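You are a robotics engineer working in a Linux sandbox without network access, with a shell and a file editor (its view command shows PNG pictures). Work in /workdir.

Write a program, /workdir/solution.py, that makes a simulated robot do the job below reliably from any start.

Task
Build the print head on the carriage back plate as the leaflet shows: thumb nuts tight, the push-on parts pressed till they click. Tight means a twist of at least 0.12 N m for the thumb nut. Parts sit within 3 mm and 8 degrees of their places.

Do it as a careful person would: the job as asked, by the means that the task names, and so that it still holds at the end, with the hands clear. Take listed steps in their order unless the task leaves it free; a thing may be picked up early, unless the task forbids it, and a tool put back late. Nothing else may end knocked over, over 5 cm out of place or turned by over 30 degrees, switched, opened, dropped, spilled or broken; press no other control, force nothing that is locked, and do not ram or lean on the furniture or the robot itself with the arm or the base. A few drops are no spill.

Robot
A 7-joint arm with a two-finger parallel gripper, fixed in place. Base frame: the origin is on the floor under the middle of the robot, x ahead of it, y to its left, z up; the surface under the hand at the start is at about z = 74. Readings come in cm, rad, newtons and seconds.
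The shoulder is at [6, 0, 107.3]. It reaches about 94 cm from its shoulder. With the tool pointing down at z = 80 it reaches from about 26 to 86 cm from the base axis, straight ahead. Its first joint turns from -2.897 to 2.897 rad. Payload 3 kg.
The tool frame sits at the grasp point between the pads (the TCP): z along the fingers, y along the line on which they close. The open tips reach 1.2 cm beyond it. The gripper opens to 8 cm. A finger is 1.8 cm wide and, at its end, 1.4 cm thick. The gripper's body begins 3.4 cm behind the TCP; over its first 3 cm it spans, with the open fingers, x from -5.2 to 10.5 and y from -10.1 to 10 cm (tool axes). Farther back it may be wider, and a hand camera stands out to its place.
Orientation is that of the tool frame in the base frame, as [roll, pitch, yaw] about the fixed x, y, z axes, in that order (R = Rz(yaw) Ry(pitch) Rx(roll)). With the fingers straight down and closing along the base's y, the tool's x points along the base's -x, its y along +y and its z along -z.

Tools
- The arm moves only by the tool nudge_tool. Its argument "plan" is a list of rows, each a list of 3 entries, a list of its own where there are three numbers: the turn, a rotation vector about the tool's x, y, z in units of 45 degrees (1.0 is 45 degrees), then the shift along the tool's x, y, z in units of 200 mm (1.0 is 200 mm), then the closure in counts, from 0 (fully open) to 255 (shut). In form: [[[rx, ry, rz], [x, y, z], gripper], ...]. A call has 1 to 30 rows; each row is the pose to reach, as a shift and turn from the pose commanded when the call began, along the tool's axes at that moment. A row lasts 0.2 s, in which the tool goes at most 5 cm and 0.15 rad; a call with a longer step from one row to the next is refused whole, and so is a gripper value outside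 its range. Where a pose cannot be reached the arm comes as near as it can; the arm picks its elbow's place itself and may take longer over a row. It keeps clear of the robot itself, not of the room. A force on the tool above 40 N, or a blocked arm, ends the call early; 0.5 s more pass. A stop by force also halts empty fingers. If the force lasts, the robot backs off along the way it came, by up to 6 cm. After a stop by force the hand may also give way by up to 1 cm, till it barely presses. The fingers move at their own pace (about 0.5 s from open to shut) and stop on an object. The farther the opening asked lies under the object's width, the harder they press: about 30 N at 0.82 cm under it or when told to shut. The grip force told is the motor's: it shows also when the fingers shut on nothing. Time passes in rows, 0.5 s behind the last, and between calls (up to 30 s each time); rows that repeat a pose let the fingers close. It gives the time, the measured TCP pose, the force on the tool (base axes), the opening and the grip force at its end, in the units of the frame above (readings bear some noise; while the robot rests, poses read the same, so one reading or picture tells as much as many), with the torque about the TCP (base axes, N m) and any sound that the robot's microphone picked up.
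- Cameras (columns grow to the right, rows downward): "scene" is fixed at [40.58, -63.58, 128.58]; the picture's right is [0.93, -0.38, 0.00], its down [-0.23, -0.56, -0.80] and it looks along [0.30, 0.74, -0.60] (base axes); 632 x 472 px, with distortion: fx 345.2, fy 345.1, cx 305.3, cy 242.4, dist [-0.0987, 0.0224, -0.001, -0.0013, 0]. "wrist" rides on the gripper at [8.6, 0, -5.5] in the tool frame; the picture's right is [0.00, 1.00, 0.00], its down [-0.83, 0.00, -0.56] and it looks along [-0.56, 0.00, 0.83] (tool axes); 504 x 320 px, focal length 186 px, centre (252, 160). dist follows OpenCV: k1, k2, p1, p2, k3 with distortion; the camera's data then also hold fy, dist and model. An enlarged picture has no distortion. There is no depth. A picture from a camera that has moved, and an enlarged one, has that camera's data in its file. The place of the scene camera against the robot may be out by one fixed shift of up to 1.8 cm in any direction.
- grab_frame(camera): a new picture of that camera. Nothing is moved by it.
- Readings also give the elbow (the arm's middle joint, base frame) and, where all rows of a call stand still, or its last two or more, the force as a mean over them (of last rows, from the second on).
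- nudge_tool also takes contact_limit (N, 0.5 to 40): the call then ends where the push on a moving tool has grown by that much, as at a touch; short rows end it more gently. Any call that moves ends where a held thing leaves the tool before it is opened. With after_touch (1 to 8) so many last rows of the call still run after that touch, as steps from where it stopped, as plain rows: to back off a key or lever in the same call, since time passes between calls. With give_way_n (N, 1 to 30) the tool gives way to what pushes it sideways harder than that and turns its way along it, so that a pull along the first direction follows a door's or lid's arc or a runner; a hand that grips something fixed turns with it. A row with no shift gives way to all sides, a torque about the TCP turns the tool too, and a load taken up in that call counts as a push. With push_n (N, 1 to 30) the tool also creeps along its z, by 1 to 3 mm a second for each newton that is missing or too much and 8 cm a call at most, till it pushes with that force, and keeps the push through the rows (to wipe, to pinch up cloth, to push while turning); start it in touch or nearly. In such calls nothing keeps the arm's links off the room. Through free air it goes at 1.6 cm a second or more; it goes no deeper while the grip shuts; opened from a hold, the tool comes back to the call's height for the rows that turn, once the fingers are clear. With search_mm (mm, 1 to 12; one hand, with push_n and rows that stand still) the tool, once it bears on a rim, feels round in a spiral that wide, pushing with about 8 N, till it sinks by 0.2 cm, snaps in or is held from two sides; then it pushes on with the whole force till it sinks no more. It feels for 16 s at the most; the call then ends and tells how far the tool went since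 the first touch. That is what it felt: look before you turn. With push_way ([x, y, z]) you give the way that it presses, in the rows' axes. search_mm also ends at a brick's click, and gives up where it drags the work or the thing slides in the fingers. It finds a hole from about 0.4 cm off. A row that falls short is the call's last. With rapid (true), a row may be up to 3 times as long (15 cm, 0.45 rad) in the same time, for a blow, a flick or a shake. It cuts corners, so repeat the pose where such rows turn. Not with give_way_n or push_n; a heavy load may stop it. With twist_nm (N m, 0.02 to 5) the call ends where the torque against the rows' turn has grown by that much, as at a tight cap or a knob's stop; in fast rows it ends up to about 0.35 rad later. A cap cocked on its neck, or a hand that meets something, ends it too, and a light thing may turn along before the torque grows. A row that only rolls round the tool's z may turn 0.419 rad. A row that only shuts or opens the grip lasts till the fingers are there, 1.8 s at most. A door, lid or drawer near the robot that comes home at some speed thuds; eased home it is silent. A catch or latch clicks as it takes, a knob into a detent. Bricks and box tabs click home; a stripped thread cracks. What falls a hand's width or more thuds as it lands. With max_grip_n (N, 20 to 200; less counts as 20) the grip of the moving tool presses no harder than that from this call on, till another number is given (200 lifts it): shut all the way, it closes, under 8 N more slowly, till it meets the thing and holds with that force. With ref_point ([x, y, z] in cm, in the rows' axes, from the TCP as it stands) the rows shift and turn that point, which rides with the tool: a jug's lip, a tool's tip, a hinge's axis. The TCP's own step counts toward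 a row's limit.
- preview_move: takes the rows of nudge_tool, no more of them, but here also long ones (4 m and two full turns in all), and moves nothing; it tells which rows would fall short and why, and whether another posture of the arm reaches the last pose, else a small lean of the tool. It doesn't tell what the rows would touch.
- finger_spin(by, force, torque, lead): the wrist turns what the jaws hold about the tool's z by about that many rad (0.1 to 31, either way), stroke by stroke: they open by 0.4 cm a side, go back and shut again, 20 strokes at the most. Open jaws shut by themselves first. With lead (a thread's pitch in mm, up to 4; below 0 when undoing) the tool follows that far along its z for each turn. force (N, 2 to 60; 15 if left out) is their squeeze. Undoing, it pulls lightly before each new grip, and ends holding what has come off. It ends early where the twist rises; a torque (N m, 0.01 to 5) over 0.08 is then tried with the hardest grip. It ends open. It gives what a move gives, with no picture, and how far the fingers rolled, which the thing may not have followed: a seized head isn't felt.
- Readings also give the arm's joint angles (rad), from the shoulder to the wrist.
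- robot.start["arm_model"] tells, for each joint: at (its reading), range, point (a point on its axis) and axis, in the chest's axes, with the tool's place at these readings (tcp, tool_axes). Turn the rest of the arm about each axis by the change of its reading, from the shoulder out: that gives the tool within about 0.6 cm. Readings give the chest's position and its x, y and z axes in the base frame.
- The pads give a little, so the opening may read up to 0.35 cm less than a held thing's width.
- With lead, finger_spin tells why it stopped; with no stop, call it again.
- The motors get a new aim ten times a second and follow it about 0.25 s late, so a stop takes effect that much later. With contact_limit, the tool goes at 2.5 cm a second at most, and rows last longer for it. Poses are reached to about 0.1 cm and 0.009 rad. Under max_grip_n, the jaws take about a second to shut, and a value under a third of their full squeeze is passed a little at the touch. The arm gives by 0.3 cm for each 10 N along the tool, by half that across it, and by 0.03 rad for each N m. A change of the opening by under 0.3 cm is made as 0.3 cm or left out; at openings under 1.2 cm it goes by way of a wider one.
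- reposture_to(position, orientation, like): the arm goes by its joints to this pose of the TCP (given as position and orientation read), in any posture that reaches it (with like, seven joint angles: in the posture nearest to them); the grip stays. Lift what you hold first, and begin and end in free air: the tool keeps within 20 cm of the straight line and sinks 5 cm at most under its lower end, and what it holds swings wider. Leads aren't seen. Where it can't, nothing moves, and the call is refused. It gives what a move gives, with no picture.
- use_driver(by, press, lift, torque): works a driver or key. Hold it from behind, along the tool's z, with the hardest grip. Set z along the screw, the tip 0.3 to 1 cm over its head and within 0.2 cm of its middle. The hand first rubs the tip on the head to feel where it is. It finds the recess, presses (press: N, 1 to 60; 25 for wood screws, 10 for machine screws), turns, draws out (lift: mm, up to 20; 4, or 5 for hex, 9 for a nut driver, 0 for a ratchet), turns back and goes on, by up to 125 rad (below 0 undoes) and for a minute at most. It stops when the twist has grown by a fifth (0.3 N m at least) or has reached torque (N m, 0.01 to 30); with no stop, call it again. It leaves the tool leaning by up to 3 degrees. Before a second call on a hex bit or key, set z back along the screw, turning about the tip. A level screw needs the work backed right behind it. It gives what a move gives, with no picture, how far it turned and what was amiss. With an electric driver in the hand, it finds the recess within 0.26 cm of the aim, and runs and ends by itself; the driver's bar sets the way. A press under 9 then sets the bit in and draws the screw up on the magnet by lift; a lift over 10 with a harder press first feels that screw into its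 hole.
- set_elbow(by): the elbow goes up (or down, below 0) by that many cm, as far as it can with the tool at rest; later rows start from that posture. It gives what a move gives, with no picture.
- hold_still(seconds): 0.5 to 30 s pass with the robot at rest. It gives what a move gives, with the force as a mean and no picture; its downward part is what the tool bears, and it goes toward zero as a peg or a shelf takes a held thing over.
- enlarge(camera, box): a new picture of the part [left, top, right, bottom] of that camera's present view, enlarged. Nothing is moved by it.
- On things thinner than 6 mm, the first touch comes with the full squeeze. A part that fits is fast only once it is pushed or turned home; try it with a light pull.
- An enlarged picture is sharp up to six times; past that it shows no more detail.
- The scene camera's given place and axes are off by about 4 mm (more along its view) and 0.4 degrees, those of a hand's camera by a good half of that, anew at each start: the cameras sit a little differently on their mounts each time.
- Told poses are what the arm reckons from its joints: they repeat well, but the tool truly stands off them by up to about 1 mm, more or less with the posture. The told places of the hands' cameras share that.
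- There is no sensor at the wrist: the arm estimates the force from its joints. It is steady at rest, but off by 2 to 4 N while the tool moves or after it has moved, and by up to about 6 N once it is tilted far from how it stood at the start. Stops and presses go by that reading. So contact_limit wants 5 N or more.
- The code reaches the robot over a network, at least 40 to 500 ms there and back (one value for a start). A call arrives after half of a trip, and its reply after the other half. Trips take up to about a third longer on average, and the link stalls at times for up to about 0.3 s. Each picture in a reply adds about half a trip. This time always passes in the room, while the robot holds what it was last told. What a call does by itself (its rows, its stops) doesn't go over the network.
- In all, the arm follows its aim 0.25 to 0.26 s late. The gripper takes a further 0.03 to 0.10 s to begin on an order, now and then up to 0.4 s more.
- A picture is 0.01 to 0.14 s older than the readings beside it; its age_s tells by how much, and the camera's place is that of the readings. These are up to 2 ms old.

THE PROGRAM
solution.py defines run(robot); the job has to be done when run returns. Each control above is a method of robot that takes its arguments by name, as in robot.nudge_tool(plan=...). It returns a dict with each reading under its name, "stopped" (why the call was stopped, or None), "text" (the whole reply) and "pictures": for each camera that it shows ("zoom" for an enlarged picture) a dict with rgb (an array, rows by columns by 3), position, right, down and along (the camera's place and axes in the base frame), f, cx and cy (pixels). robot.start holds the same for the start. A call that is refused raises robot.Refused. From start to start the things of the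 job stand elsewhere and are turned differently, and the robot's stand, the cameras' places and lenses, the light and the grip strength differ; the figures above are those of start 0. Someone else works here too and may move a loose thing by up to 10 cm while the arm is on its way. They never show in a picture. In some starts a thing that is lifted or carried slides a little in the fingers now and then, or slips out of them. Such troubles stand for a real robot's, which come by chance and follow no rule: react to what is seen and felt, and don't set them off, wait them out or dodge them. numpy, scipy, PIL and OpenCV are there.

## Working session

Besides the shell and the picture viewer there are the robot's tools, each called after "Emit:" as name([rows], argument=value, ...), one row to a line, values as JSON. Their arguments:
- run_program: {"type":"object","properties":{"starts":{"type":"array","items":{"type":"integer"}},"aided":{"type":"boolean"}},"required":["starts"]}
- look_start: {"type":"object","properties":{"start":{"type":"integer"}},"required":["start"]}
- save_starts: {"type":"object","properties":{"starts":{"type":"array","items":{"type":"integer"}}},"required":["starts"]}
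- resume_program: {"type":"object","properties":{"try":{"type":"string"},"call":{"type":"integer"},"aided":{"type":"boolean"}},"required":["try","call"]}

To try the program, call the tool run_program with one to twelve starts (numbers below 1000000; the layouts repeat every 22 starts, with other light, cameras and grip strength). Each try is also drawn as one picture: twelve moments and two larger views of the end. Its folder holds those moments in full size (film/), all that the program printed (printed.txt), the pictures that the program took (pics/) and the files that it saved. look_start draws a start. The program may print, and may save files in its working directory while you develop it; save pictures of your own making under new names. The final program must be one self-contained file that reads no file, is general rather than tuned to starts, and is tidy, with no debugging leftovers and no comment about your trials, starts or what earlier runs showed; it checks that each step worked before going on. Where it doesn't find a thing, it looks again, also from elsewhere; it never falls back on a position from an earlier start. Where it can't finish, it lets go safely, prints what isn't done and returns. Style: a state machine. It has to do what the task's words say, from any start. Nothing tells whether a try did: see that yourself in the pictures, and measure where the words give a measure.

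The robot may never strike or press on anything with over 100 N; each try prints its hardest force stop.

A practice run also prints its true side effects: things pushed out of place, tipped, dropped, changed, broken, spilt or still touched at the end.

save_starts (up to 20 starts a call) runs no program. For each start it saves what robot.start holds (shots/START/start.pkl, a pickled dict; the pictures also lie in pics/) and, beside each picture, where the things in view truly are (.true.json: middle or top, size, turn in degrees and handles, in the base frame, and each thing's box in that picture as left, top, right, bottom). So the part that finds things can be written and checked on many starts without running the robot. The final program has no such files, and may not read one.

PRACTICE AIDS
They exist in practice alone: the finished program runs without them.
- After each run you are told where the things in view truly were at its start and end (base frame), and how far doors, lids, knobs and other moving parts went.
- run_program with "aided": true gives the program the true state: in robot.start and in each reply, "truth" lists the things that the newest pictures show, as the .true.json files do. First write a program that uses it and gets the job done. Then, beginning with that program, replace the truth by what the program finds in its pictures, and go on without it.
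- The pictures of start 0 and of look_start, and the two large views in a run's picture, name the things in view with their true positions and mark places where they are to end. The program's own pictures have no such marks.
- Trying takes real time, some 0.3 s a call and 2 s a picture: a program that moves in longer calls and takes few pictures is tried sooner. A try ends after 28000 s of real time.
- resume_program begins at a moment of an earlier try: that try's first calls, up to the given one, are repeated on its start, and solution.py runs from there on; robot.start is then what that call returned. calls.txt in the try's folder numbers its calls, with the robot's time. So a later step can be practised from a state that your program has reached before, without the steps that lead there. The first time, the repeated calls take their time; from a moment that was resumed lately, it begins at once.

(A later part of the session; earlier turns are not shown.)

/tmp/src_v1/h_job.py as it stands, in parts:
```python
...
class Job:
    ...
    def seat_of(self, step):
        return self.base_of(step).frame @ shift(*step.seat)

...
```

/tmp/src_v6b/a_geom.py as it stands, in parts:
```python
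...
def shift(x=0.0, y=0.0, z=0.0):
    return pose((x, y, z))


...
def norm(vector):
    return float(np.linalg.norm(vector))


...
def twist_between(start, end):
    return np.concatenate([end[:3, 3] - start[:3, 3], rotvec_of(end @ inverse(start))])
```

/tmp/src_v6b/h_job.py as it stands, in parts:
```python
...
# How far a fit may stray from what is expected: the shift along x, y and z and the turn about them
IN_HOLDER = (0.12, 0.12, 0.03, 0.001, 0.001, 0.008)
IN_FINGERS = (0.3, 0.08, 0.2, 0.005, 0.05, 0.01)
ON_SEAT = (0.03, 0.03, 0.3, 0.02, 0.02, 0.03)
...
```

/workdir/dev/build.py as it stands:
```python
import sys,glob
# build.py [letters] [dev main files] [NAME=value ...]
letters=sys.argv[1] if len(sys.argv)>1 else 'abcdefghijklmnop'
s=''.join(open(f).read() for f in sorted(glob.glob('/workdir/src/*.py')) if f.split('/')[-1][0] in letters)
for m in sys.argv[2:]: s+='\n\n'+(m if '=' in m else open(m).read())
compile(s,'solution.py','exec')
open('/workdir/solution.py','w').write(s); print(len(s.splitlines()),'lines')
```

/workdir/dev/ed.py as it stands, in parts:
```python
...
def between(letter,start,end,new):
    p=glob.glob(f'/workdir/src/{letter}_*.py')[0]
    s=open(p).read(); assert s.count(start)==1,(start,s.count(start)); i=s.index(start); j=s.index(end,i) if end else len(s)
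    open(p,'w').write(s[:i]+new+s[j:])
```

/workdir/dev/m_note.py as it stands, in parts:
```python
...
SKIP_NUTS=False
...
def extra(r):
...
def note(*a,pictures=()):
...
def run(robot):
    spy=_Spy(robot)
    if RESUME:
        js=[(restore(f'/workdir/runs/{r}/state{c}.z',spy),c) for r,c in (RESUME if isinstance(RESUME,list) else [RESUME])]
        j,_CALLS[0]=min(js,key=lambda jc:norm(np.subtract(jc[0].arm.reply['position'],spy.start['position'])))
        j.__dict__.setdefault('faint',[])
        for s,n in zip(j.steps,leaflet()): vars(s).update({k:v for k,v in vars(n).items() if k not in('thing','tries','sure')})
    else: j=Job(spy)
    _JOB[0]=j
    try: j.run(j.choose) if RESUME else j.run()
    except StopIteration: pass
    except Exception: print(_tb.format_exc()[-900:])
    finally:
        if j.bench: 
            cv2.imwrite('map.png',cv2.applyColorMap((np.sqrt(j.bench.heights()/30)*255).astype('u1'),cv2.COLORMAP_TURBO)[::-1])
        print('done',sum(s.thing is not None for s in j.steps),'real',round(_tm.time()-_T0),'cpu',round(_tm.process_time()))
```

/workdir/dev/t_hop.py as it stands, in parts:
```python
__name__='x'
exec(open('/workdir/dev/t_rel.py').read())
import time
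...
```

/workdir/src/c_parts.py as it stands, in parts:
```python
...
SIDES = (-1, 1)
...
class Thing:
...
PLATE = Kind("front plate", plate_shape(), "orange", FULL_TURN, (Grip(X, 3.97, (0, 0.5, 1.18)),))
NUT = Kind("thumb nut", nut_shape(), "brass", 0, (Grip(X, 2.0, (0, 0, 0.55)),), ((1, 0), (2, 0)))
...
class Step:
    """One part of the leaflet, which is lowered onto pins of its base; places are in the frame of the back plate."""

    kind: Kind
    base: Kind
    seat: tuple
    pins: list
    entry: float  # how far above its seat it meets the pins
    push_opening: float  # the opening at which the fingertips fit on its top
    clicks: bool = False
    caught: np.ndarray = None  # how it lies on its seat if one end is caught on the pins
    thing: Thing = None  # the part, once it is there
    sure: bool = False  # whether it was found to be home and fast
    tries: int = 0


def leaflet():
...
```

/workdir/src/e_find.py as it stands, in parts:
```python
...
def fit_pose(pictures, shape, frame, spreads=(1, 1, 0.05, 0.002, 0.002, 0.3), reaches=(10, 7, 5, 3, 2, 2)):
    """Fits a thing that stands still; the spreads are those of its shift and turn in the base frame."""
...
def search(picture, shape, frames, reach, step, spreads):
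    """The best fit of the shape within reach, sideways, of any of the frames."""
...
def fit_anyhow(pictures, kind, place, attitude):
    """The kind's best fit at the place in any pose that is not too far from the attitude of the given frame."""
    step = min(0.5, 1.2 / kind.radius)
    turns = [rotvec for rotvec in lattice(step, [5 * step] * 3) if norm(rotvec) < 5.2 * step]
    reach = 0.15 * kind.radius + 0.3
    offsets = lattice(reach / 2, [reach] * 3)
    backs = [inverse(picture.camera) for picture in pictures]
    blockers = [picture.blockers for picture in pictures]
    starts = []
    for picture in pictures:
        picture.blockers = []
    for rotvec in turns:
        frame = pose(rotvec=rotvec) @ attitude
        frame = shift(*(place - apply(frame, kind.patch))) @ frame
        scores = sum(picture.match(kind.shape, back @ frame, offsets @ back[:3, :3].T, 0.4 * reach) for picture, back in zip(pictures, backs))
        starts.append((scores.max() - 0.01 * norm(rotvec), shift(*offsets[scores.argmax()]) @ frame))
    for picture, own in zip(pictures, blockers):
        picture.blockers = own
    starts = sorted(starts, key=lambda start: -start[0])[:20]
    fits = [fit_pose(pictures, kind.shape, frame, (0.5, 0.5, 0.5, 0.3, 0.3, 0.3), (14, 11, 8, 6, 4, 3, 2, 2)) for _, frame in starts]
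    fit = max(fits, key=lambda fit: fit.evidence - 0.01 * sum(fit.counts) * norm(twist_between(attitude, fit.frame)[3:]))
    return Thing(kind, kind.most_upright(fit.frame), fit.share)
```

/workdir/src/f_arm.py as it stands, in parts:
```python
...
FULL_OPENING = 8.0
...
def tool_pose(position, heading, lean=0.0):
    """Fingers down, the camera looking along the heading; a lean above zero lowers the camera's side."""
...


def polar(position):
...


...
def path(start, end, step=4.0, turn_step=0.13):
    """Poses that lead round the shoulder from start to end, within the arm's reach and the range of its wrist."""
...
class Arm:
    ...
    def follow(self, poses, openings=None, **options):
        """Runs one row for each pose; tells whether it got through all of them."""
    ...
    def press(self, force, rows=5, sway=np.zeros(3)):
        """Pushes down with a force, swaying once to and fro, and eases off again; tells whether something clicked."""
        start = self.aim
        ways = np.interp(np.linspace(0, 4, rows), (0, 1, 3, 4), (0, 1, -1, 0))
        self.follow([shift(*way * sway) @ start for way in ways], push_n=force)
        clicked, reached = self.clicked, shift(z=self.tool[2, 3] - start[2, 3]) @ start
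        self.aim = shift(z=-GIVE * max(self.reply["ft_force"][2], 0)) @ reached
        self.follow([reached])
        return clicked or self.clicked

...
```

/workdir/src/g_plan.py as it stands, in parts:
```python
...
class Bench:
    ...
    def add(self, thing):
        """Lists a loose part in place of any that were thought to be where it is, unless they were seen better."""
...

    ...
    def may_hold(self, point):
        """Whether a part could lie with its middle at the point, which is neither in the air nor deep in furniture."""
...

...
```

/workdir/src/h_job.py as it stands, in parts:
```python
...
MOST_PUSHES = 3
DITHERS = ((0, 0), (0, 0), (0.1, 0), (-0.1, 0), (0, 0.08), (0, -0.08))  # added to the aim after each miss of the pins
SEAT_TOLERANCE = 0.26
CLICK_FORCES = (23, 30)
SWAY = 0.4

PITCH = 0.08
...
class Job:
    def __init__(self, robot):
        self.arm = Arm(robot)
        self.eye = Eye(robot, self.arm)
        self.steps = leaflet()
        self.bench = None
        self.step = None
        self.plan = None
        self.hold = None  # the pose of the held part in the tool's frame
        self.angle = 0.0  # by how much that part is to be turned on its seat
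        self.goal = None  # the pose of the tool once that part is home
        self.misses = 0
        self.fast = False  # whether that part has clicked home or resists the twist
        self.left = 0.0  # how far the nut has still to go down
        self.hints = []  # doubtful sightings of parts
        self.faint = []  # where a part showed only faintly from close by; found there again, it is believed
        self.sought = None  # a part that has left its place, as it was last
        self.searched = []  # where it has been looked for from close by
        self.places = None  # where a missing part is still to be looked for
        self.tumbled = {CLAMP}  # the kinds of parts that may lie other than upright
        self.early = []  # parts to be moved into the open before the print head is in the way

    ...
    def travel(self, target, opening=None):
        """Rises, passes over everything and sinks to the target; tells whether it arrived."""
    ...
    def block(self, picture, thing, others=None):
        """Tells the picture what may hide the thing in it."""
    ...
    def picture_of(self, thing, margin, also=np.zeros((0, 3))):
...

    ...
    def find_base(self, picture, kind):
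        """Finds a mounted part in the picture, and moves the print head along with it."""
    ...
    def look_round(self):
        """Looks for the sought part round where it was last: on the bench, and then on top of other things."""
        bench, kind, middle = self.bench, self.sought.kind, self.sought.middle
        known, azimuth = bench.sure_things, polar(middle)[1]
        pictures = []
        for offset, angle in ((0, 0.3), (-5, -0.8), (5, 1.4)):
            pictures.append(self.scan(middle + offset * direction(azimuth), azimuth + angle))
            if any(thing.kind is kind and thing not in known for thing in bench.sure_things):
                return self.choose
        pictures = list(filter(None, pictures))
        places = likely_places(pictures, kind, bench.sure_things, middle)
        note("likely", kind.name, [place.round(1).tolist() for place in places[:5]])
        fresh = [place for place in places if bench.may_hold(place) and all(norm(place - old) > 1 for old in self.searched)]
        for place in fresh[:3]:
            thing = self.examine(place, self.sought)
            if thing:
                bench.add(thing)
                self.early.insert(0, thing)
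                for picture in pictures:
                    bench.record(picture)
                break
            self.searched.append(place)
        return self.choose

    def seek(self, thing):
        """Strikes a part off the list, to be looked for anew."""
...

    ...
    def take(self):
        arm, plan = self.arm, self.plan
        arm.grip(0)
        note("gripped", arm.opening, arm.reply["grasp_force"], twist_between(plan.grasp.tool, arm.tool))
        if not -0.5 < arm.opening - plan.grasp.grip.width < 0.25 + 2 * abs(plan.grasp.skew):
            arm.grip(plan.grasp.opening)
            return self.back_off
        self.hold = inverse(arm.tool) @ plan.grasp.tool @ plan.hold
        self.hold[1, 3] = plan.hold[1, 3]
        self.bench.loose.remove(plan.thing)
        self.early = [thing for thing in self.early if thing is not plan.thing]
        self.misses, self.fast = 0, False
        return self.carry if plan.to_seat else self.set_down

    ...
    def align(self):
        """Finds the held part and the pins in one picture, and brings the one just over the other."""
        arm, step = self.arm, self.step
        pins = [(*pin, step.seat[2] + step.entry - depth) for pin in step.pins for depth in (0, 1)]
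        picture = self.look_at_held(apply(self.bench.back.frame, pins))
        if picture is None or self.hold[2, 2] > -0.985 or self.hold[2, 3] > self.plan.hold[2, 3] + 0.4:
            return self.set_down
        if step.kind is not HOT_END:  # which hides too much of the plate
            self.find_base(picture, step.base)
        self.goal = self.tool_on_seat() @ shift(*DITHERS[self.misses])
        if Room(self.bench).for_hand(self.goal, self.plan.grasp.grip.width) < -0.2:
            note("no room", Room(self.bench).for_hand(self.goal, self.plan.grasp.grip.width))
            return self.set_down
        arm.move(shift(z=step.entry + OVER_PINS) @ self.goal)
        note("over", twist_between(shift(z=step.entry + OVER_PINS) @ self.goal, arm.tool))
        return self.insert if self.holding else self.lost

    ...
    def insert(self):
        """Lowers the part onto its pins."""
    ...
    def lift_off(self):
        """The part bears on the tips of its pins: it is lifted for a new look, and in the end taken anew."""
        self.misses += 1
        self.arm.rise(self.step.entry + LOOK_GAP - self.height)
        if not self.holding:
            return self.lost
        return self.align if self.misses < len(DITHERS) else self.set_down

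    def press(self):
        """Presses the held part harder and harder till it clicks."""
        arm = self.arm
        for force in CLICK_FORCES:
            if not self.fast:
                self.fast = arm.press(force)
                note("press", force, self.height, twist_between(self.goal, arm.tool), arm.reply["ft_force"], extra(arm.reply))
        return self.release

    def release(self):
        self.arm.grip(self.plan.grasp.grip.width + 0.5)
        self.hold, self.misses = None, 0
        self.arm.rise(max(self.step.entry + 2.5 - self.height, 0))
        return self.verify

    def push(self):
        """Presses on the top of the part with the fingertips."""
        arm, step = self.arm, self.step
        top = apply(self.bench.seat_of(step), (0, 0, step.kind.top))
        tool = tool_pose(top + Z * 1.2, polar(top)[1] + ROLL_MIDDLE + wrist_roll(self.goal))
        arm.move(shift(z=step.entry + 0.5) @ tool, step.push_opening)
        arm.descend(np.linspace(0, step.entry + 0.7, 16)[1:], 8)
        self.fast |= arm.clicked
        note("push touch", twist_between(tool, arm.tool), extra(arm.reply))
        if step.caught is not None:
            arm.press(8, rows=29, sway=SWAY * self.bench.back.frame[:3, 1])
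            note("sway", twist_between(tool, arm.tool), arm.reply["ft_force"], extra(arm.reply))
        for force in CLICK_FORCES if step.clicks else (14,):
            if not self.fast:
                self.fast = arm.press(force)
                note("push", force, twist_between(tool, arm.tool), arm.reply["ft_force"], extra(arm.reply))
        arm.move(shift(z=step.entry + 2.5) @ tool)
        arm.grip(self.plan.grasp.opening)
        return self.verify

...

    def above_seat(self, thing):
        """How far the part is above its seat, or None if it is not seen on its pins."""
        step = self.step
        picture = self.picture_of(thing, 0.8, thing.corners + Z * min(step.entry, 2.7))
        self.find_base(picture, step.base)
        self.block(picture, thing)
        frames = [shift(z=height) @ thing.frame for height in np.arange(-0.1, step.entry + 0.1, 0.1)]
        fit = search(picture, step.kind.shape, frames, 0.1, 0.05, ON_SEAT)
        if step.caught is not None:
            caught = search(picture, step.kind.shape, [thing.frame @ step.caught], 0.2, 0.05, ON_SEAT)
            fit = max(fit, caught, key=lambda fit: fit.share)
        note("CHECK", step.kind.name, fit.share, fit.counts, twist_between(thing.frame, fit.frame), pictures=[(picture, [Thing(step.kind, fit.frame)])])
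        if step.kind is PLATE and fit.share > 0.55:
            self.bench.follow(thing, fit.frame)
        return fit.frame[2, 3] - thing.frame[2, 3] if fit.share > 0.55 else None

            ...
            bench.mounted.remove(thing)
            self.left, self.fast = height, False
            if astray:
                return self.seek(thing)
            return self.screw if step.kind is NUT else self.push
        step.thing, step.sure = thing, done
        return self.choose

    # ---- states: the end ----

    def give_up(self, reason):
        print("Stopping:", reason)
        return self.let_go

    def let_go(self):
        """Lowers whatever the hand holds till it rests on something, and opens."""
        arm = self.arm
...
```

```bash
cd /workdir; cat > /tmp/e3.py <<'EOF'
import sys; sys.path.insert(0,'/workdir/dev'); from ed import *
between('f','    def press(self','        clicked, reached','''    def press(self, force, rows=5):
        """Pushes down with a force and eases off again; tells whether something clicked."""
        start = self.aim
        self.follow([start] * rows, push_n=force)
''')
sub('h','''        if step.caught is not None:
            arm.press(8, rows=29, sway=SWAY * self.bench.back.frame[:3, 1])
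            note("sway", twist_between(tool, arm.tool), arm.reply["ft_force"], extra(arm.reply))
''','')
sub('h','SWAY = 0.4\n','')
between('h','    def above_seat','    # ---- states: the end','''    def find_on_pins(self, thing):
        """The pose of the part, which ought to be on its seat, or None if it is not seen on its pins."""
        step = self.step
        picture = self.picture_of(thing, 0.8, thing.corners + Z * min(step.entry, 2.7))
        self.find_base(picture, step.base)
        self.block(picture, thing)
        frames = [shift(z=height) @ thing.frame for height in np.arange(-0.1, step.entry + 0.1, 0.1)]
        fit = search(picture, step.kind.shape, frames, 0.1, 0.05, ON_SEAT)
        if step.caught is not None:
            caught = search(picture, step.kind.shape, [thing.frame @ step.caught], 0.2, 0.05, ON_SEAT)
            fit = max(fit, caught, key=lambda fit: fit.share)
        note("CHECK", step.kind.name, fit.share, fit.counts, twist_between(thing.frame, fit.frame), pictures=[(picture, [Thing(step.kind, fit.frame)])])
        if step.kind is PLATE and fit.share > 0.55:
            self.bench.follow(thing, fit.frame)
        return fit.frame if fit.share > 0.52 else None

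    def verify(self):
        """Looks whether the part is on its seat, and goes on with it if it is not or if it is not fast."""
        step, bench = self.step, self.bench
        thing = Thing(step.kind, bench.seat_of(step))
        bench.mounted.append(thing)
        found = self.find_on_pins(thing)
        if found is None and self.travel(tool_pose(thing.middle + Z * 8, polar(thing.middle)[1] - 0.5), FULL_OPENING):
            found = self.find_on_pins(thing)
        self.left = math.inf if found is None else found[2, 3] - thing.frame[2, 3]
        seated = self.left < SEAT_TOLERANCE or (SKIP_NUTS and step.kind is NUT and self.left < 1)
        step.sure = self.fast if step.clicks else seated and (self.fast or step.kind is not NUT)
        self.pushes += 1
        if step.sure or (self.pushes > MOST_PUSHES and found is not None and (seated or step.kind is NUT)):
            step.thing = thing
            return self.choose
        bench.mounted.remove(thing)
        self.fast = False
        if found is None:
            return self.seek(thing)
        if self.pushes > MOST_PUSHES or step.caught is not None:
            step.misses += 1
            bench.add(Thing(step.kind, found))
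            return self.choose
        return self.screw if step.kind is NUT else self.push

''')
sub('c','''    tries: int = 0
''','''    tries: int = 0
    misses: int = 0  # how often it has missed the pins
''')
sub('h','''        self.misses = 0
''','''        self.pushes = 0  # how often that part has been pushed or turned since it was let go
''')
sub('h','self.misses, self.fast = 0, False','self.pushes, self.fast = 0, False')
sub('h','DITHERS[self.misses]','DITHERS[step.misses % len(DITHERS)]')
sub('h','''        self.misses += 1
        self.arm.rise''','''        self.step.misses += 1
        self.arm.rise''')
sub('h','return self.align if self.misses < len(DITHERS) else self.set_down','return self.align if self.step.misses % len(DITHERS) else self.set_down')
sub('h','''        self.hold, self.misses = None, 0
        self.arm.rise''','''        self.hold = None
        self.arm.rise''')
sub('h','''        self.hold, self.misses = None, 0
        note''','''        self.hold = None
        note''')
sub('h','''        self.left = 0.0  # how far the nut has still to go down''','''        self.left = 0.0  # how far that part has still to go down''')
# hopping
between('e','''    fits = [fit_pose(pictures, kind.shape, frame, (0.5, 0.5, 0.5''','''    return Thing(kind, kind.most_upright''','''    fits = [fit_pose(pictures, kind.shape, frame, ANYHOW, (14, 11, 8, 6, 4, 3, 2, 2)) for _, frame in starts]
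    fit = max(fits, key=lambda fit: fit.evidence - 0.01 * sum(fit.counts) * norm(twist_between(attitude, fit.frame)[3:]))
    for axis, side in product((Z, X, Y), SIDES) if kind.radius > 2 else ():  # fins and rings also fit one place further on
        other = fit_pose(pictures, kind.shape, fit.frame @ shift(*0.3 * side * axis), ANYHOW, (7, 5, 4, 3, 2, 2))
        fit = max(fit, other, key=lambda fit: fit.evidence)
''')
sub('e','''IN_HOLDER = (''','''ANYHOW = (0.5, 0.5, 0.5, 0.3, 0.3, 0.3)
IN_HOLDER = (''')
sub('/workdir/dev/m_note.py',"j.__dict__.setdefault('faint',[])","j.__dict__.setdefault('faint',[]); j.__dict__.setdefault('pushes',0)")
EOF
python3 /tmp/e3.py; grep -n "misses" src/h_job.py;  python3 dev/build.py abcdefgh dev/m_note.py "RESUME=[('027_start0',498),('027_start3',278)]" HOT_ERR=0.12 "STOP_AT='hot end'"
```

```text
418:        self.goal = self.tool_on_seat() @ shift(*DITHERS[step.misses % len(DITHERS)])
451:        self.step.misses += 1
455:        return self.align if self.step.misses % len(DITHERS) else self.set_down
577:            step.misses += 1
2419 lines
```

```bash
cd /workdir; cat > /tmp/e4.py <<'EOF'
import sys; sys.path.insert(0,'/workdir/dev'); from ed import *
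sub('h','''        fresh = [place for place in places if bench.may_hold(place) and all(norm(place - old) > 1 for old in self.searched)]
        for place in fresh[:3]:
''','''        visits = [(sum(norm(place - old) < 1 for old in self.searched), place) for place in places if bench.may_hold(place)]
        for place in [place for times in (0, 1) for count, place in visits if count == times][:3]:
''')
EOF
python3 /tmp/e4.py;  python3 dev/build.py abcdefgh dev/m_note.py "RESUME=[('027_start0',498),('027_start3',278)]" HOT_ERR=0.12 "STOP_AT='hot end'"
```

```text
2419 lines
```

Emit:
resume_program(try="027_start3", call=278, aided=true)

```text
start 3: the program ran to its end; ended at 409 s after 17 calls; force stops 0; side effects: none; picture: runs/033_start3/film.png
truly, at the start (base frame, cm): carriage wheel middle [25.0, 39.3, 74.5], turned -51.0 degrees; carriage wheel middle [27.3, 56.0, 74.5], turned 80.0 degrees; carriage wheel middle [21.2, 43.5, 74.5], turned -123.0 degrees; carriage wheel middle [30.8, 59.3, 74.5], turned 135.0 degrees; carriage front plate middle [50.2, 27.5, 75.4], turned -60.0 degrees; hot end middle [36.4, 30.5, 75.1], turned -27.0 degrees; hot end fan middle [34.9, 39.4, 74.5], turned -46.0 degrees; thumb nut middle [51.2, 41.5, 74.6], turned -21.0 degrees; thumb nut middle [30.3, 45.8, 74.6], turned 47.0 degrees; thumb nut middle [22.1, 51.6, 74.6], turned -119.0 degrees; hot end clamp middle [39.8, 72.4, 74.5], turned -92.0 degrees; fan shroud middle [56.5, 58.4, 76.3], turned 101.0 degrees; fan guard middle [32.2, 81.6, 74.4], turned 24.0 degrees; yellow air duct middle [72.2, 44.5, 75.1], turned -1.0 degrees; green air duct middle [58.8, 41.8, 75.1], turned 147.0 degrees
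truly, at the end (base frame, cm): carriage front plate middle [41.8, 50.9, 78.4], turned -45.0 degrees; hot end middle [42.2, 51.3, 79.2], turned 45.0 degrees; hot end fan middle [34.9, 39.4, 74.5], turned -47.0 degrees; thumb nut middle [47.5, 50.1, 79.3], turned -123.0 degrees; thumb nut middle [36.0, 53.0, 79.3], turned -20.0 degrees; thumb nut middle [40.9, 56.6, 79.3], turned 127.0 degrees; thumb nut middle [43.9, 45.1, 79.3], turned 157.0 degrees; hot end clamp middle [39.8, 72.4, 74.5], turned -92.0 degrees; fan shroud middle [56.5, 58.4, 76.3], turned 101.0 degrees; fan guard middle [32.2, 81.6, 74.4], turned 24.0 degrees; yellow air duct middle [72.2, 44.5, 75.1], turned -1.0 degrees; green air duct middle [58.8, 41.8, 75.1], turned 147.0 degrees; carriage back plate middle [42.1, 51.2, 76.7], turned -45.0 degrees; print head leaflet middle [63.9, 73.1, 87.3], turned -45.0 degrees; fan cover middle [70.0, 24.0, 76.9], turned -135.0 degrees
done 14 real 33 cpu 3
```

```bash
cd /workdir; cut -c1-150 runs/033_start3/log.txt; python3 dev/build.py abcdefgh dev/m_note.py "RESUME=[('027_start0',498),('027_start3',278)]" HOT_ERR=0.2 "STOP_AT='hot end'"
```

```text
-- call 278 real 1
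392 base front plate 0.89 [640.00] [-.00 .00 -.03 -.000 .000 .002] #0
392 approach hot end [27.05 48.40 75.08] seat [.00 .00 1.00] 0.91 0.00 0 1.40
395 close look 0.85 [-.07 -.03 .00 .000 -.000 .011] #1
399 gripped 2.14 30.30 [.08 .03 -.04 .001 .001 .000]
402 held 0.82 [-.07 -.02 -.03 .000 .001 .006] [.03 .01 .00] #2
403 over [-.04 -.01 .03 -.001 -.002 .005]
406 lower -0.03 of 1.30 [.01 .02 -.03 .001 -.001 .001] [-2.10 .80 6.20]  
409 base front plate 0.85 [438.00] [.03 .06 .02 -.000 .000 .001] #3
409 CHECK hot end 0.88 [726.00] [.08 .09 -.04 .004 -.004 .000] #4
-- call 295 real 33
2419 lines
```

Emit:
resume_program(try="027_start3", call=278, aided=true)

```text
start 3: the program ran to its end; ended at 442 s after 47 calls; force stops 0; side effects: none; picture: runs/034_start3/film.png
truly, at the start (base frame, cm): carriage wheel middle [25.0, 39.3, 74.5], turned -51.0 degrees; carriage wheel middle [27.3, 56.0, 74.5], turned 80.0 degrees; carriage wheel middle [21.2, 43.5, 74.5], turned -123.0 degrees; carriage wheel middle [30.8, 59.3, 74.5], turned 135.0 degrees; carriage front plate middle [50.2, 27.5, 75.4], turned -60.0 degrees; hot end middle [36.4, 30.5, 75.1], turned -27.0 degrees; hot end fan middle [34.9, 39.4, 74.5], turned -46.0 degrees; thumb nut middle [51.2, 41.5, 74.6], turned -21.0 degrees; thumb nut middle [30.3, 45.8, 74.6], turned 47.0 degrees; thumb nut middle [22.1, 51.6, 74.6], turned -119.0 degrees; hot end clamp middle [39.8, 72.4, 74.5], turned -92.0 degrees; fan shroud middle [56.5, 58.4, 76.3], turned 101.0 degrees; fan guard middle [32.2, 81.6, 74.4], turned 24.0 degrees; yellow air duct middle [72.2, 44.5, 75.1], turned -1.0 degrees; green air duct middle [58.8, 41.8, 75.1], turned 147.0 degrees
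truly, at the end (base frame, cm): carriage front plate middle [41.8, 50.9, 78.4], turned -45.0 degrees; hot end middle [42.3, 51.4, 79.2], turned 45.0 degrees; hot end fan middle [34.9, 39.4, 74.5], turned -47.0 degrees; thumb nut middle [47.5, 50.1, 79.3], turned -123.0 degrees; thumb nut middle [36.0, 53.0, 79.3], turned -20.0 degrees; thumb nut middle [41.0, 56.6, 79.3], turned 127.0 degrees; thumb nut middle [43.9, 45.1, 79.3], turned 158.0 degrees; hot end clamp middle [39.8, 72.4, 74.5], turned -92.0 degrees; fan shroud middle [56.5, 58.4, 76.3], turned 101.0 degrees; fan guard middle [32.2, 81.6, 74.4], turned 24.0 degrees; yellow air duct middle [72.2, 44.5, 75.1], turned -1.0 degrees; green air duct middle [58.8, 41.8, 75.1], turned 147.0 degrees; carriage back plate middle [42.1, 51.2, 76.7], turned -45.0 degrees; print head leaflet middle [63.9, 73.1, 87.3], turned -45.0 degrees; fan cover middle [70.0, 24.0, 76.9], turned -135.0 degrees
done 14 real 106 cpu 6
```

```bash
cd /workdir; cut -c1-150 runs/034_start3/log.txt
```

```text
-- call 278 real 1
392 base front plate 0.89 [640.00] [-.00 .00 -.03 -.000 .000 .002] #0
392 approach hot end [27.05 48.40 75.08] seat [.00 .00 1.00] 0.91 0.00 0 1.40
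395 close look 0.85 [-.06 -.04 .01 .001 -.001 .011] #1
399 gripped 2.14 30.30 [-.00 -.00 -.05 -.001 .005 .002]
402 held 0.81 [-.05 -.01 -.03 .000 -.001 -.002] [.03 .01 .00] #2
403 over [-.02 .07 .07 .001 -.001 -.004]
406 lower 0.09 of 1.30 [.06 .06 .09 .007 -.007 -.005] [-1.60 -.80 8.30]  
409 base front plate 0.71 [419.00] [.03 -.03 -.04 -.000 .000 -.001] #3
409 CHECK hot end 0.86 [768.00] [.20 .21 .49 .099 -.104 -.004] #4
-- call 295 real 44
411 base front plate 0.86 [472.00] [-.01 .07 -.02 -.000 .000 .001] #5
411 approach hot end [42.36 51.30 79.72] seat [.00 .14 .99] 0.78 0.00 0 0.20
413 close look 0.86 [.06 .05 -.00 .003 -.002 .001] #6
416 gripped 2.14 30.10 [-.00 .02 -.01 .004 .001 -.002]
418 held 0.83 [-.07 -.02 -.02 .000 -.003 .007] [.03 .01 .00] #7
420 over [-.04 .07 .01 .005 .001 -.002]
423 lower 0.10 of 1.30 [.06 .03 .10 .009 -.005 -.006] [-.80 -1.40 6.10]  
426 base front plate 0.78 [432.00] [.04 -.04 -.03 -.000 .000 -.000] #8
426 CHECK hot end 0.83 [770.00] [.20 .21 .50 .099 -.103 -.005] #9
-- call 310 real 81
428 base front plate 0.87 [470.00] [.01 .07 .01 .000 .000 .000] #10
428 approach hot end [42.38 51.33 79.74] seat [.00 .14 .99] 0.78 0.00 0 0.20
429 close look 0.86 [.02 .05 -.00 .003 -.002 -.001] #11
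433 gripped 2.14 29.90 [.05 .04 .03 -.001 -.004 .002]
435 held 0.83 [-.10 -.00 -.00 .000 -.005 -.000] [.03 .01 .00] #12
436 over [.04 .01 -.02 .003 -.001 .001]
440 lower -0.02 of 1.30 [.02 -.07 -.02 .003 -.001 .001] [-1.40 .60 6.20]  
442 base front plate 0.91 [429.00] [.01 -.04 -.04 -.000 .000 .000] #13
442 CHECK hot end 0.87 [725.00] [.09 .05 -.09 -.001 -.002 -.000] #14
-- call 325 real 106
```

```bash
cd /workdir; cp -r src /tmp/src_v7; python3 dev/build.py abcdefgh dev/m_note.py
```

```text
2412 lines
```

Emit:
run_program(starts=[6,139,141,113,142,171,162,167])

```text
start 6: the program ran to its end; ended at 981 s after 571 calls; force stops 0; side effects: none; picture: runs/035_start6/film.png
truly, at the start (base frame, cm): wheel spacer middle [44.2, 66.7, 74.5], turned -124.0 degrees; carriage wheel middle [26.6, 53.0, 74.5], turned 20.0 degrees; wheel spacer middle [28.1, 63.2, 74.5], turned -32.0 degrees; carriage wheel middle [24.5, 69.9, 74.5], turned -103.0 degrees; wheel spacer middle [53.5, 64.0, 74.5], turned 97.0 degrees; carriage wheel middle [42.1, 78.1, 74.5], turned 55.0 degrees; wheel spacer middle [30.8, 44.4, 74.5], turned -126.0 degrees; carriage wheel middle [29.3, 48.9, 74.5], turned -143.0 degrees; carriage front plate middle [52.7, 42.1, 75.4], turned -45.0 degrees; hot end middle [65.2, 59.8, 75.1], turned -125.0 degrees; hot end fan middle [41.1, 34.2, 74.5], turned -42.0 degrees; thumb nut middle [36.0, 70.2, 74.6], turned -2.0 degrees; thumb nut middle [45.2, 74.2, 74.6], turned 154.0 degrees; thumb nut middle [36.0, 48.8, 74.6], turned -130.0 degrees; thumb nut middle [52.7, 68.7, 74.6], turned 30.0 degrees; hot end clamp middle [56.5, 50.6, 74.5], turned -41.0 degrees
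truly, at the end (base frame, cm): carriage front plate middle [41.8, 58.0, 78.4], turned -45.0 degrees; hot end middle [42.3, 58.5, 79.2], turned -46.0 degrees; hot end fan middle [42.2, 58.4, 81.5], turned 45.0 degrees; thumb nut middle [47.5, 57.2, 78.8], turned 134.0 degrees; thumb nut middle [44.0, 52.3, 78.8], turned 4.0 degrees; thumb nut middle [41.0, 63.7, 78.8], turned -99.0 degrees; thumb nut middle [36.1, 60.2, 78.8], turned -102.0 degrees; hot end clamp middle [44.1, 60.4, 79.4], turned 135.0 degrees; fan shroud middle [42.2, 58.4, 80.4], turned 135.0 degrees; fan guard middle [42.2, 58.4, 82.4], turned 135.0 degrees; yellow air duct middle [37.9, 57.2, 79.2], turned -45.0 degrees; green air duct middle [41.0, 54.2, 79.2], turned -45.0 degrees; carriage back plate middle [42.1, 58.4, 76.7], turned -45.0 degrees; print head leaflet middle [60.6, 84.5, 87.3], turned -45.0 degrees
The print head is built.
done 20 real 1837 cpu 36

start 139: the program ran to its end; ended at 859 s after 489 calls; force stops 0; side effects: none; picture: runs/035_start139/film.png
truly, at the start (base frame, cm): wheel spacer middle [32.1, 66.5, 74.5], turned -127.0 degrees; carriage wheel middle [34.1, 37.3, 74.5], turned 62.0 degrees; wheel spacer middle [51.8, 53.2, 74.5], turned 115.0 degrees; carriage wheel middle [27.1, 51.9, 74.5], turned -177.0 degrees; wheel spacer middle [24.2, 59.0, 74.5], turned -17.0 degrees; carriage wheel middle [28.2, 61.6, 74.5], turned -105.0 degrees; wheel spacer middle [32.3, 49.2, 74.5], turned 72.0 degrees; carriage wheel middle [37.0, 43.4, 74.5], turned -160.0 degrees; carriage front plate middle [51.0, 32.7, 75.4], turned -97.0 degrees; hot end middle [28.8, 35.4, 75.1], turned -137.0 degrees; hot end fan middle [30.2, 75.4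, 74.5], turned 55.0 degrees; thumb nut middle [47.2, 45.5, 74.6], turned -78.0 degrees; thumb nut middle [33.7, 71.0, 74.6], turned -104.0 degrees; thumb nut middle [30.8, 40.7, 74.6], turned -83.0 degrees; thumb nut middle [44.0, 64.0, 74.6], turned -94.0 degrees; hot end clamp middle [70.5, 49.5, 74.5], turned -80.0 degrees
truly, at the end (base frame, cm): carriage front plate middle [38.2, 54.6, 78.4], turned -45.0 degrees; hot end middle [38.7, 55.1, 79.2], turned -45.0 degrees; hot end fan middle [38.6, 54.9, 81.5], turned 135.0 degrees; thumb nut middle [32.5, 56.7, 78.8], turned -78.0 degrees; thumb nut middle [37.4, 60.3, 78.8], turned -120.0 degrees; thumb nut middle [43.9, 53.8, 78.8], turned -67.0 degrees; thumb nut middle [40.4, 48.8, 78.8], turned 178.0 degrees; fan shroud middle [38.6, 54.9, 80.4], turned -45.0 degrees; fan guard middle [38.6, 54.9, 82.4], turned -45.0 degrees; yellow air duct middle [34.4, 53.8, 79.2], turned -45.0 degrees; green air duct middle [37.4, 50.7, 79.2], turned -45.0 degrees; carriage back plate middle [38.5, 54.9, 76.7], turned -45.0 degrees; print head leaflet middle [57.9, 79.1, 87.3], turned -44.0 degrees; fan cover middle [66.5, 27.6, 76.9], turned -135.0 degrees
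The print head is built.
done 20 real 1796 cpu 31

start 141: the program ran to its end; ended at 962 s after 513 calls; force stops 0; side effects: none; picture: runs/035_start141/film.png
truly, at the start (base frame, cm): carriage wheel middle [14.9, 64.3, 74.5], turned -125.0 degrees; carriage wheel middle [4.3, 48.6, 74.5], turned 23.0 degrees; carriage wheel middle [37.5, 49.0, 74.5], turned 139.0 degrees; carriage wheel middle [36.4, 72.9, 74.5], turned 60.0 degrees; carriage front plate middle [42.4, 40.9, 75.4], turned 42.0 degrees; hot end middle [20.4, 50.1, 75.1], turned 30.0 degrees; hot end fan middle [24.8, 83.5, 74.5], turned -87.0 degrees; thumb nut middle [14.8, 74.0, 74.6], turned 30.0 degrees; thumb nut middle [11.1, 77.5, 74.6], turned -108.0 degrees; thumb nut middle [40.9, 75.2, 74.6], turned -96.0 degrees; thumb nut middle [40.9, 68.3, 74.6], turned -25.0 degrees; hot end clamp middle [46.5, 61.3, 74.5], turned -101.0 degrees; fan shroud middle [61.0, 52.2, 76.3], turned 163.0 degrees; fan guard middle [31.5, 79.1, 74.4], turned -70.0 degrees; yellow air duct middle [42.7, 55.9, 75.1], turned 160.0 degrees; green air duct middle [54.5, 59.3, 75.1], turned -160.0 degrees
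truly, at the end (base frame, cm): carriage front plate middle [27.6, 65.1, 78.4], turned -45.0 degrees; hot end middle [28.1, 65.6, 79.2], turned -45.0 degrees; hot end fan middle [28.0, 65.5, 81.5], turned 135.0 degrees; thumb nut middle [26.8, 70.9, 78.8], turned 51.0 degrees; thumb nut middle [33.3, 64.4, 78.8], turned -130.0 degrees; thumb nut middle [29.8, 59.4, 78.8], turned 69.0 degrees; thumb nut middle [21.8, 67.3, 78.8], turned 37.0 degrees; hot end clamp middle [30.0, 67.5, 79.4], turned 135.0 degrees; fan shroud middle [28.0, 65.5, 80.4], turned 135.0 degrees; fan guard middle [28.0, 65.5, 82.4], turned -45.0 degrees; yellow air duct middle [23.8, 64.3, 79.2], turned -44.0 degrees; green air duct middle [26.8, 61.3, 79.2], turned -45.0 degrees; carriage back plate middle [27.9, 65.5, 76.7], turned -45.0 degrees; print head leaflet middle [49.0, 86.5, 87.3], turned -46.0 degrees; fan cover middle [55.9, 38.2, 76.9], turned -135.0 degrees
The print head is built.
done 20 real 1829 cpu 33

start 113: the program ran to its end; ended at 958 s after 482 calls; force stops 0; side effects: none; picture: runs/035_start113/film.png
truly, at the start (base frame, cm): wheel spacer middle [35.9, 69.5, 74.5], turned -126.0 degrees; carriage wheel middle [25.0, 39.3, 74.5], turned -51.0 degrees; wheel spacer middle [49.7, 60.9, 74.5], turned -124.0 degrees; carriage wheel middle [27.3, 56.0, 74.5], turned 80.0 degrees; wheel spacer middle [57.9, 49.3, 74.5], turned 141.0 degrees; carriage wheel middle [21.2, 43.5, 74.5], turned -123.0 degrees; wheel spacer middle [38.3, 42.4, 74.5], turned 120.0 degrees; carriage wheel middle [30.8, 59.3, 74.5], turned 135.0 degrees; carriage front plate middle [50.2, 27.5, 75.4], turned -60.0 degrees; hot end middle [36.4, 30.5, 75.1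], turned -27.0 degrees; hot end fan middle [34.9, 39.4, 74.5], turned -46.0 degrees; thumb nut middle [51.2, 41.5, 74.6], turned -21.0 degrees; thumb nut middle [30.3, 45.8, 74.6], turned 47.0 degrees; thumb nut middle [22.1, 51.6, 74.6], turned -119.0 degrees; thumb nut middle [48.8, 66.0, 74.6], turned -26.0 degrees; hot end clamp middle [39.8, 72.4, 74.5], turned -92.0 degrees
truly, at the end (base frame, cm): carriage front plate middle [41.8, 51.0, 78.4], turned -45.0 degrees; hot end middle [42.2, 51.5, 79.2], turned -45.0 degrees; hot end fan middle [42.2, 51.4, 81.5], turned 45.0 degrees; thumb nut middle [47.5, 50.2, 78.8], turned -32.0 degrees; thumb nut middle [36.0, 53.2, 78.8], turned 93.0 degrees; thumb nut middle [40.9, 56.7, 78.8], turned -134.0 degrees; thumb nut middle [43.9, 45.3, 78.8], turned -112.0 degrees; hot end clamp middle [44.1, 53.3, 79.4], turned -45.0 degrees; fan shroud middle [42.1, 51.3, 80.4], turned 135.0 degrees; fan guard middle [42.1, 51.3, 82.4], turned -135.0 degrees; yellow air duct middle [37.9, 50.2, 79.2], turned -45.0 degrees; green air duct middle [41.0, 47.1, 79.2], turned -46.0 degrees; carriage back plate middle [42.1, 51.3, 76.7], turned -45.0 degrees; print head leaflet middle [63.9, 73.1, 87.3], turned -45.0 degrees; fan cover middle [70.0, 24.0, 76.9], turned -135.0 degrees
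The print head is built.
done 20 real 1854 cpu 32

start 142: the program ran to its end; ended at 1234 s after 605 calls; force stops 0; side effects: none; picture: runs/035_start142/film.png
truly, at the start (base frame, cm): wheel spacer middle [3.5, 78.8, 74.5], turned 150.0 degrees; carriage wheel middle [6.8, 44.0, 74.5], turned 21.0 degrees; wheel spacer middle [-7.0, 60.8, 74.5], turned 29.0 degrees; carriage wheel middle [-10.4, 41.9, 74.5], turned 52.0 degrees; wheel spacer middle [22.2, 67.2, 74.5], turned -46.0 degrees; carriage wheel middle [7.7, 51.4, 74.5], turned -8.0 degrees; carriage wheel middle [-4.9, 76.0, 74.5], turned -171.0 degrees; carriage front plate middle [29.1, 57.3, 75.4], turned -1.0 degrees; hot end middle [30.2, 78.7, 75.1], turned -79.0 degrees; hot end fan middle [16.8, 52.3, 74.5], turned 71.0 degrees; thumb nut middle [-8.5, 53.3, 74.6], turned 5.0 degrees; thumb nut middle [18.1, 78.4, 74.6], turned 174.0 degrees; thumb nut middle [-7.9, 65.5, 74.6], turned -166.0 degrees; thumb nut middle [2.8, 39.2, 74.6], turned 67.0 degrees; hot end clamp middle [13.4, 71.9, 74.5], turned 173.0 degrees; fan shroud middle [34.3, 66.3, 76.3], turned -97.0 degrees
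truly, at the end (base frame, cm): carriage front plate middle [8.5, 60.6, 78.4], turned 0.0 degrees; hot end middle [8.5, 61.3, 79.2], turned -90.0 degrees; hot end fan middle [8.5, 61.1, 81.5], turned 0.0 degrees; thumb nut middle [2.9, 58.1, 78.8], turned -2.0 degrees; thumb nut middle [14.1, 58.1, 78.8], turned -166.0 degrees; thumb nut middle [3.9, 64.1, 78.8], turned 180.0 degrees; thumb nut middle [13.1, 64.1, 78.8], turned 66.0 degrees; fan shroud middle [8.5, 61.1, 80.4], turned 180.0 degrees; fan guard middle [8.5, 61.1, 82.4], turned 0.0 degrees; yellow air duct middle [6.3, 57.3, 79.2], turned 0.0 degrees; green air duct middle [10.7, 57.3, 79.2], turned 0.0 degrees; carriage back plate middle [8.5, 61.1, 76.7], turned 0.0 degrees; print head leaflet middle [8.5, 91.9, 87.3], turned 0.0 degrees; fan cover middle [47.5, 61.5, 76.9], turned -90.0 degrees
The print head is built.
done 20 real 2019 cpu 43

start 171: the program ran to its end; ended at 926 s after 511 calls; force stops 0; side effects: none; picture: runs/035_start171/film.png
truly, at the start (base frame, cm): wheel spacer middle [32.7, 58.2, 74.5], turned -77.0 degrees; carriage wheel middle [34.0, 63.1, 74.5], turned 56.0 degrees; wheel spacer middle [61.0, 38.3, 74.5], turned -87.0 degrees; carriage wheel middle [34.4, 45.0, 74.5], turned -46.0 degrees; wheel spacer middle [44.9, 69.8, 74.5], turned 174.0 degrees; wheel spacer middle [36.6, 22.5, 74.5], turned -111.0 degrees; carriage wheel middle [39.4, 35.3, 74.5], turned -13.0 degrees; carriage front plate middle [52.9, 34.7, 75.4], turned -45.0 degrees; hot end middle [53.7, 59.4, 75.1], turned 8.0 degrees; hot end fan middle [24.4, 47.0, 74.5], turned 123.0 degrees; thumb nut middle [29.2, 52.8, 74.6], turned 159.0 degrees; thumb nut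 middle [53.7, 45.7, 74.6], turned -50.0 degrees; hot end clamp middle [38.9, 68.6, 74.5], turned 146.0 degrees; fan shroud middle [63.3, 50.3, 76.3], turned -131.0 degrees; fan guard middle [31.9, 71.0, 74.4], turned -134.0 degrees; yellow air duct middle [72.9, 39.1, 75.1], turned 159.0 degrees
truly, at the end (base frame, cm): carriage front plate middle [41.7, 51.1, 78.4], turned -45.0 degrees; hot end middle [42.2, 51.6, 79.2], turned -46.0 degrees; hot end fan middle [42.1, 51.4, 81.5], turned 135.0 degrees; thumb nut middle [40.9, 56.7, 78.8], turned 128.0 degrees; thumb nut middle [36.0, 53.2, 78.8], turned -65.0 degrees; thumb nut middle [43.9, 45.3, 78.8], turned 179.0 degrees; thumb nut middle [47.4, 50.2, 78.8], turned -169.0 degrees; hot end clamp middle [44.1, 53.4, 79.4], turned -45.0 degrees; fan shroud middle [42.1, 51.4, 80.4], turned 135.0 degrees; fan guard middle [42.1, 51.4, 82.4], turned -135.0 degrees; yellow air duct middle [37.9, 50.3, 79.2], turned -45.0 degrees; green air duct middle [40.9, 47.2, 79.2], turned -45.0 degrees; carriage back plate middle [42.1, 51.3, 76.7], turned -45.0 degrees; print head leaflet middle [63.1, 74.2, 87.3], turned -45.0 degrees; fan cover middle [70.0, 24.0, 76.9], turned -135.0 degrees
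The print head is built.
done 20 real 1876 cpu 30

start 162: the program ran to its end; ended at 866 s after 484 calls; force stops 1, the hardest at 40 N; side effects: none; picture: runs/035_start162/film.png
truly, at the start (base frame, cm): carriage wheel middle [48.7, 31.3, 74.5], turned 77.0 degrees; wheel spacer middle [56.7, 0.0, 74.5], turned -84.0 degrees; carriage wheel middle [65.2, 31.9, 74.5], turned 179.0 degrees; carriage wheel middle [64.7, 26.2, 74.5], turned 64.0 degrees; wheel spacer middle [52.4, 8.7, 74.5], turned 156.0 degrees; carriage wheel middle [69.4, 17.6, 74.5], turned -113.0 degrees; carriage front plate middle [58.0, -9.1, 75.4], turned -90.0 degrees; hot end middle [70.8, 6.2, 75.1], turned -51.0 degrees; hot end fan middle [76.1, 16.1, 74.5], turned 68.0 degrees; thumb nut middle [42.3, 26.5, 74.6], turned 16.0 degrees; thumb nut middle [35.4, 23.8, 74.6], turned 7.0 degrees; thumb nut middle [70.5, 24.7, 74.6], turned 72.0 degrees; thumb nut middle [44.6, 14.9, 74.6], turned -132.0 degrees; hot end clamp middle [78.5, 5.9, 74.5], turned 118.0 degrees; fan shroud middle [68.9, -18.6, 76.3], turned 89.0 degrees; fan guard middle [39.2, -0.3, 74.4], turned 51.0 degrees
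truly, at the end (base frame, cm): carriage front plate middle [60.6, 11.5, 78.4], turned -90.0 degrees; hot end middle [61.2, 11.5, 79.2], turned -90.0 degrees; hot end fan middle [61.1, 11.5, 81.5], turned 180.0 degrees; thumb nut middle [64.1, 16.2, 78.8], turned 4.0 degrees; thumb nut middle [58.1, 6.0, 78.8], turned -22.0 degrees; thumb nut middle [58.1, 17.2, 78.8], turned 66.0 degrees; thumb nut middle [64.1, 7.0, 78.8], turned -87.0 degrees; hot end clamp middle [63.9, 11.5, 79.4], turned -90.0 degrees; fan shroud middle [61.1, 11.5, 80.4], turned -90.0 degrees; fan guard middle [61.1, 11.5, 82.4], turned 90.0 degrees; yellow air duct middle [57.3, 13.7, 79.2], turned -90.0 degrees; green air duct middle [57.3, 9.4, 79.2], turned -90.0 degrees; carriage back plate middle [61.1, 11.6, 76.7], turned -90.0 degrees; print head leaflet middle [91.9, 11.5, 87.3], turned -90.0 degrees; fan cover middle [61.5, -27.5, 76.9], turned -180.0 degrees
The print head is built.
done 20 real 1774 cpu 32

start 167: the program ran to its end; ended at 1033 s after 517 calls; force stops 0; side effects: none; picture: runs/035_start167/film.png
truly, at the start (base frame, cm): wheel spacer middle [72.3, 20.9, 74.5], turned -174.0 degrees; carriage wheel middle [62.6, 36.5, 74.5], turned 14.0 degrees; wheel spacer middle [47.3, 22.9, 74.5], turned 167.0 degrees; carriage wheel middle [56.9, 31.6, 74.5], turned -28.0 degrees; wheel spacer middle [77.4, 5.3, 74.5], turned -145.0 degrees; carriage wheel middle [71.7, 12.1, 74.5], turned -140.0 degrees; wheel spacer middle [46.9, 2.6, 74.5], turned -180.0 degrees; carriage wheel middle [51.5, 31.2, 74.5], turned 52.0 degrees; carriage front plate middle [38.6, 6.1, 75.4], turned -88.0 degrees; hot end middle [50.2, -14.4, 75.1],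 turned -70.0 degrees; hot end fan middle [60.9, 1.8, 74.5], turned -106.0 degrees; thumb nut middle [51.0, 19.5, 74.6], turned 18.0 degrees; thumb nut middle [53.1, 4.2, 74.6], turned -75.0 degrees; thumb nut middle [73.6, 17.2, 74.6], turned -3.0 degrees; thumb nut middle [77.4, 10.0, 74.6], turned -13.0 degrees; hot end clamp middle [42.6, 24.8, 74.5], turned -76.0 degrees
truly, at the end (base frame, cm): carriage wheel middle [58.1, 10.9, 76.5], turned 41.0 degrees; carriage front plate middle [60.6, 16.5, 78.4], turned -90.0 degrees; hot end middle [61.3, 16.5, 79.2], turned -90.0 degrees; hot end fan middle [61.1, 16.6, 81.5], turned -90.0 degrees; thumb nut middle [58.1, 22.2, 78.8], turned 78.0 degrees; thumb nut middle [64.1, 21.2, 78.8], turned -60.0 degrees; thumb nut middle [58.1, 11.0, 78.8], turned -82.0 degrees; thumb nut middle [64.1, 12.0, 78.8], turned 37.0 degrees; hot end clamp middle [63.9, 16.5, 79.4], turned -90.0 degrees; fan shroud middle [61.1, 16.5, 80.4], turned 90.0 degrees; fan guard middle [61.1, 16.5, 82.4], turned 0.0 degrees; yellow air duct middle [57.3, 18.7, 79.2], turned -90.0 degrees; green air duct middle [57.3, 14.4, 79.2], turned -90.0 degrees; carriage back plate middle [61.1, 16.6, 76.7], turned -90.0 degrees; print head leaflet middle [91.9, 16.5, 87.3], turned -90.0 degrees; fan cover middle [61.5, -22.5, 76.9], turned -180.0 degrees
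The print head is built.
done 20 real 1898 cpu 38
```

```bash
cd /workdir; for s in 6 139 141 113 142 171 162 167; do echo "== $s"; grep -E "LOST|back off|gone|examine|likely|no room|lies otherwise|survey|drag|nudge|push|thud|crack|force on" runs/035_start$s/log.txt | cut -c1-190; done; grep -n -B3 -A14 "40 N\|above 40" runs/035_start162/replies.txt | grep -E "^[0-9]+.(#|stopped|time|position|ft_force|gripper)" | head -20
```

```text
== 6
49 survey 20 missing [] early []
80 gone green duct [52.76 58.50 75.10] 0.36
== 139
43 survey 20 missing [] early []
121 push touch [.04 .01 .04 -.000 .002 -.004]  
123 push 14 [.06 .04 .04 .002 .000 -.004] [3.20 -1.80 5.70]  
145 push touch [-.01 .02 2.59 -.002 .002 -.000]  row 8: touch
147 push 14 [-.02 -.03 .28 -.002 .002 -.000] [-.10 .00 .70]  
168 push touch [.08 .00 1.60 -.007 -.002 .002]  row 11: touch
171 push 14 [.06 .02 .05 -.004 -.004 .002] [.70 -1.00 6.40]  
== 141
57 survey 20 missing [] early []
492 nudge 0.40 [-.04 .06 .40 .001 -.000 .002] [-2.60 1.90 -.70]  
== 113
52 survey 20 missing [] early []
170 nudge 2.32 [-.02 -.02 2.32 .002 -.003 .000] [-2.90 2.50 3.00]  
179 push touch [.03 .02 1.50 .006 -.002 .002]  row 11: touch
182 push 14 [.00 -.03 .15 .006 -.002 .002] [-1.20 .30 2.90]  
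== 142
62 gone clamp [12.90 71.79 74.47] 0.42
71 survey 20 missing [] early []
115 LOST spacer [13.13 64.03 75.88] rel [4.66 3.52 1.85] from [22.14 67.27 75.42]  row 18: touch
272 nudge 2.97 [.02 .09 2.97 .003 .002 -.001] [.30 3.40 3.70]  
757 LOST hot end [28.31 54.59 79.40] rel [19.83 -5.93 5.37] from [28.17 78.42 75.78]  row 22: the held thing left the tool
850 lies otherwise 0.94 152.05 -0.07 [.44 .17 .45 2.08 .790 -2.22] #96
903 lies otherwise 0.96 159.60 -0.08 [.50 .21 .45 -2.06 -.826 2.22] #102
== 171
38 survey 20 missing [] early []
86 push touch [.01 .10 .02 .002 -.004 .003]  
88 push 14 [.02 .10 .02 .003 -.004 .005] [.00 .60 5.70]  
203 nudge 1.93 [-.06 .07 1.93 .003 .007 .005] [2.10 .40 .60]  
246 nudge 3.01 [.01 .12 3.01 .006 -.002 -.001] [1.50 .20 4.60]  
== 162
49 survey 20 missing [] early []
140 push touch [-.04 -.01 -.02 -.003 .002 -.002] {'stops so far': '1, the hardest at 40 N'} row 15: touch
142 push 14 [.01 -.01 -.02 -.002 .002 -.002] [-2.30 .00 3.00] {'stops so far': '1, the hardest at 40 N'} 
== 167
59 survey 20 missing [] early []
174 nudge 3.05 [.12 .01 3.05 -.001 -.004 -.002] [-1.10 .70 5.80]  
252 push touch [.06 .03 -.01 .001 -.002 -.003]  
254 push 14 [.08 .04 -.01 .002 -.000 -.003] [1.20 -1.20 6.00]  
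488:stopped in row 1: the force on the tool passed its limit at 40 N (the readings are from after the stop); the commanded pose is now the measured one
489-#62 nudge_tool {'plan': 1, 'max_grip_n': 100}
490-time_s: 91.2
491-position: [63.98, 6.98, 76.31]
493-ft_force: [-0.7, -0.2, -1.2]
496-gripper_width: 1.66
504-#63 nudge_tool {'plan': 2}
505-time_s: 92.2
506-position: [63.91, 6.98, 82.98]
508-ft_force: [0.6, -0.1, -1.7]
510-gripper_width: 1.66
518-#65 nudge_tool {'plan': 4}
519-time_s: 94.2
520-position: [52.35, 8.68, 81.11]
522-ft_force: [1.0, 0.7, -0.5]
524-gripper_width: 2.14
532-#66 nudge_tool {'plan': 1}
533-time_s: 95.0
534-position: [52.33, 8.75, 79.45]
536-ft_force: [0.0, -0.6, 1.0]
```

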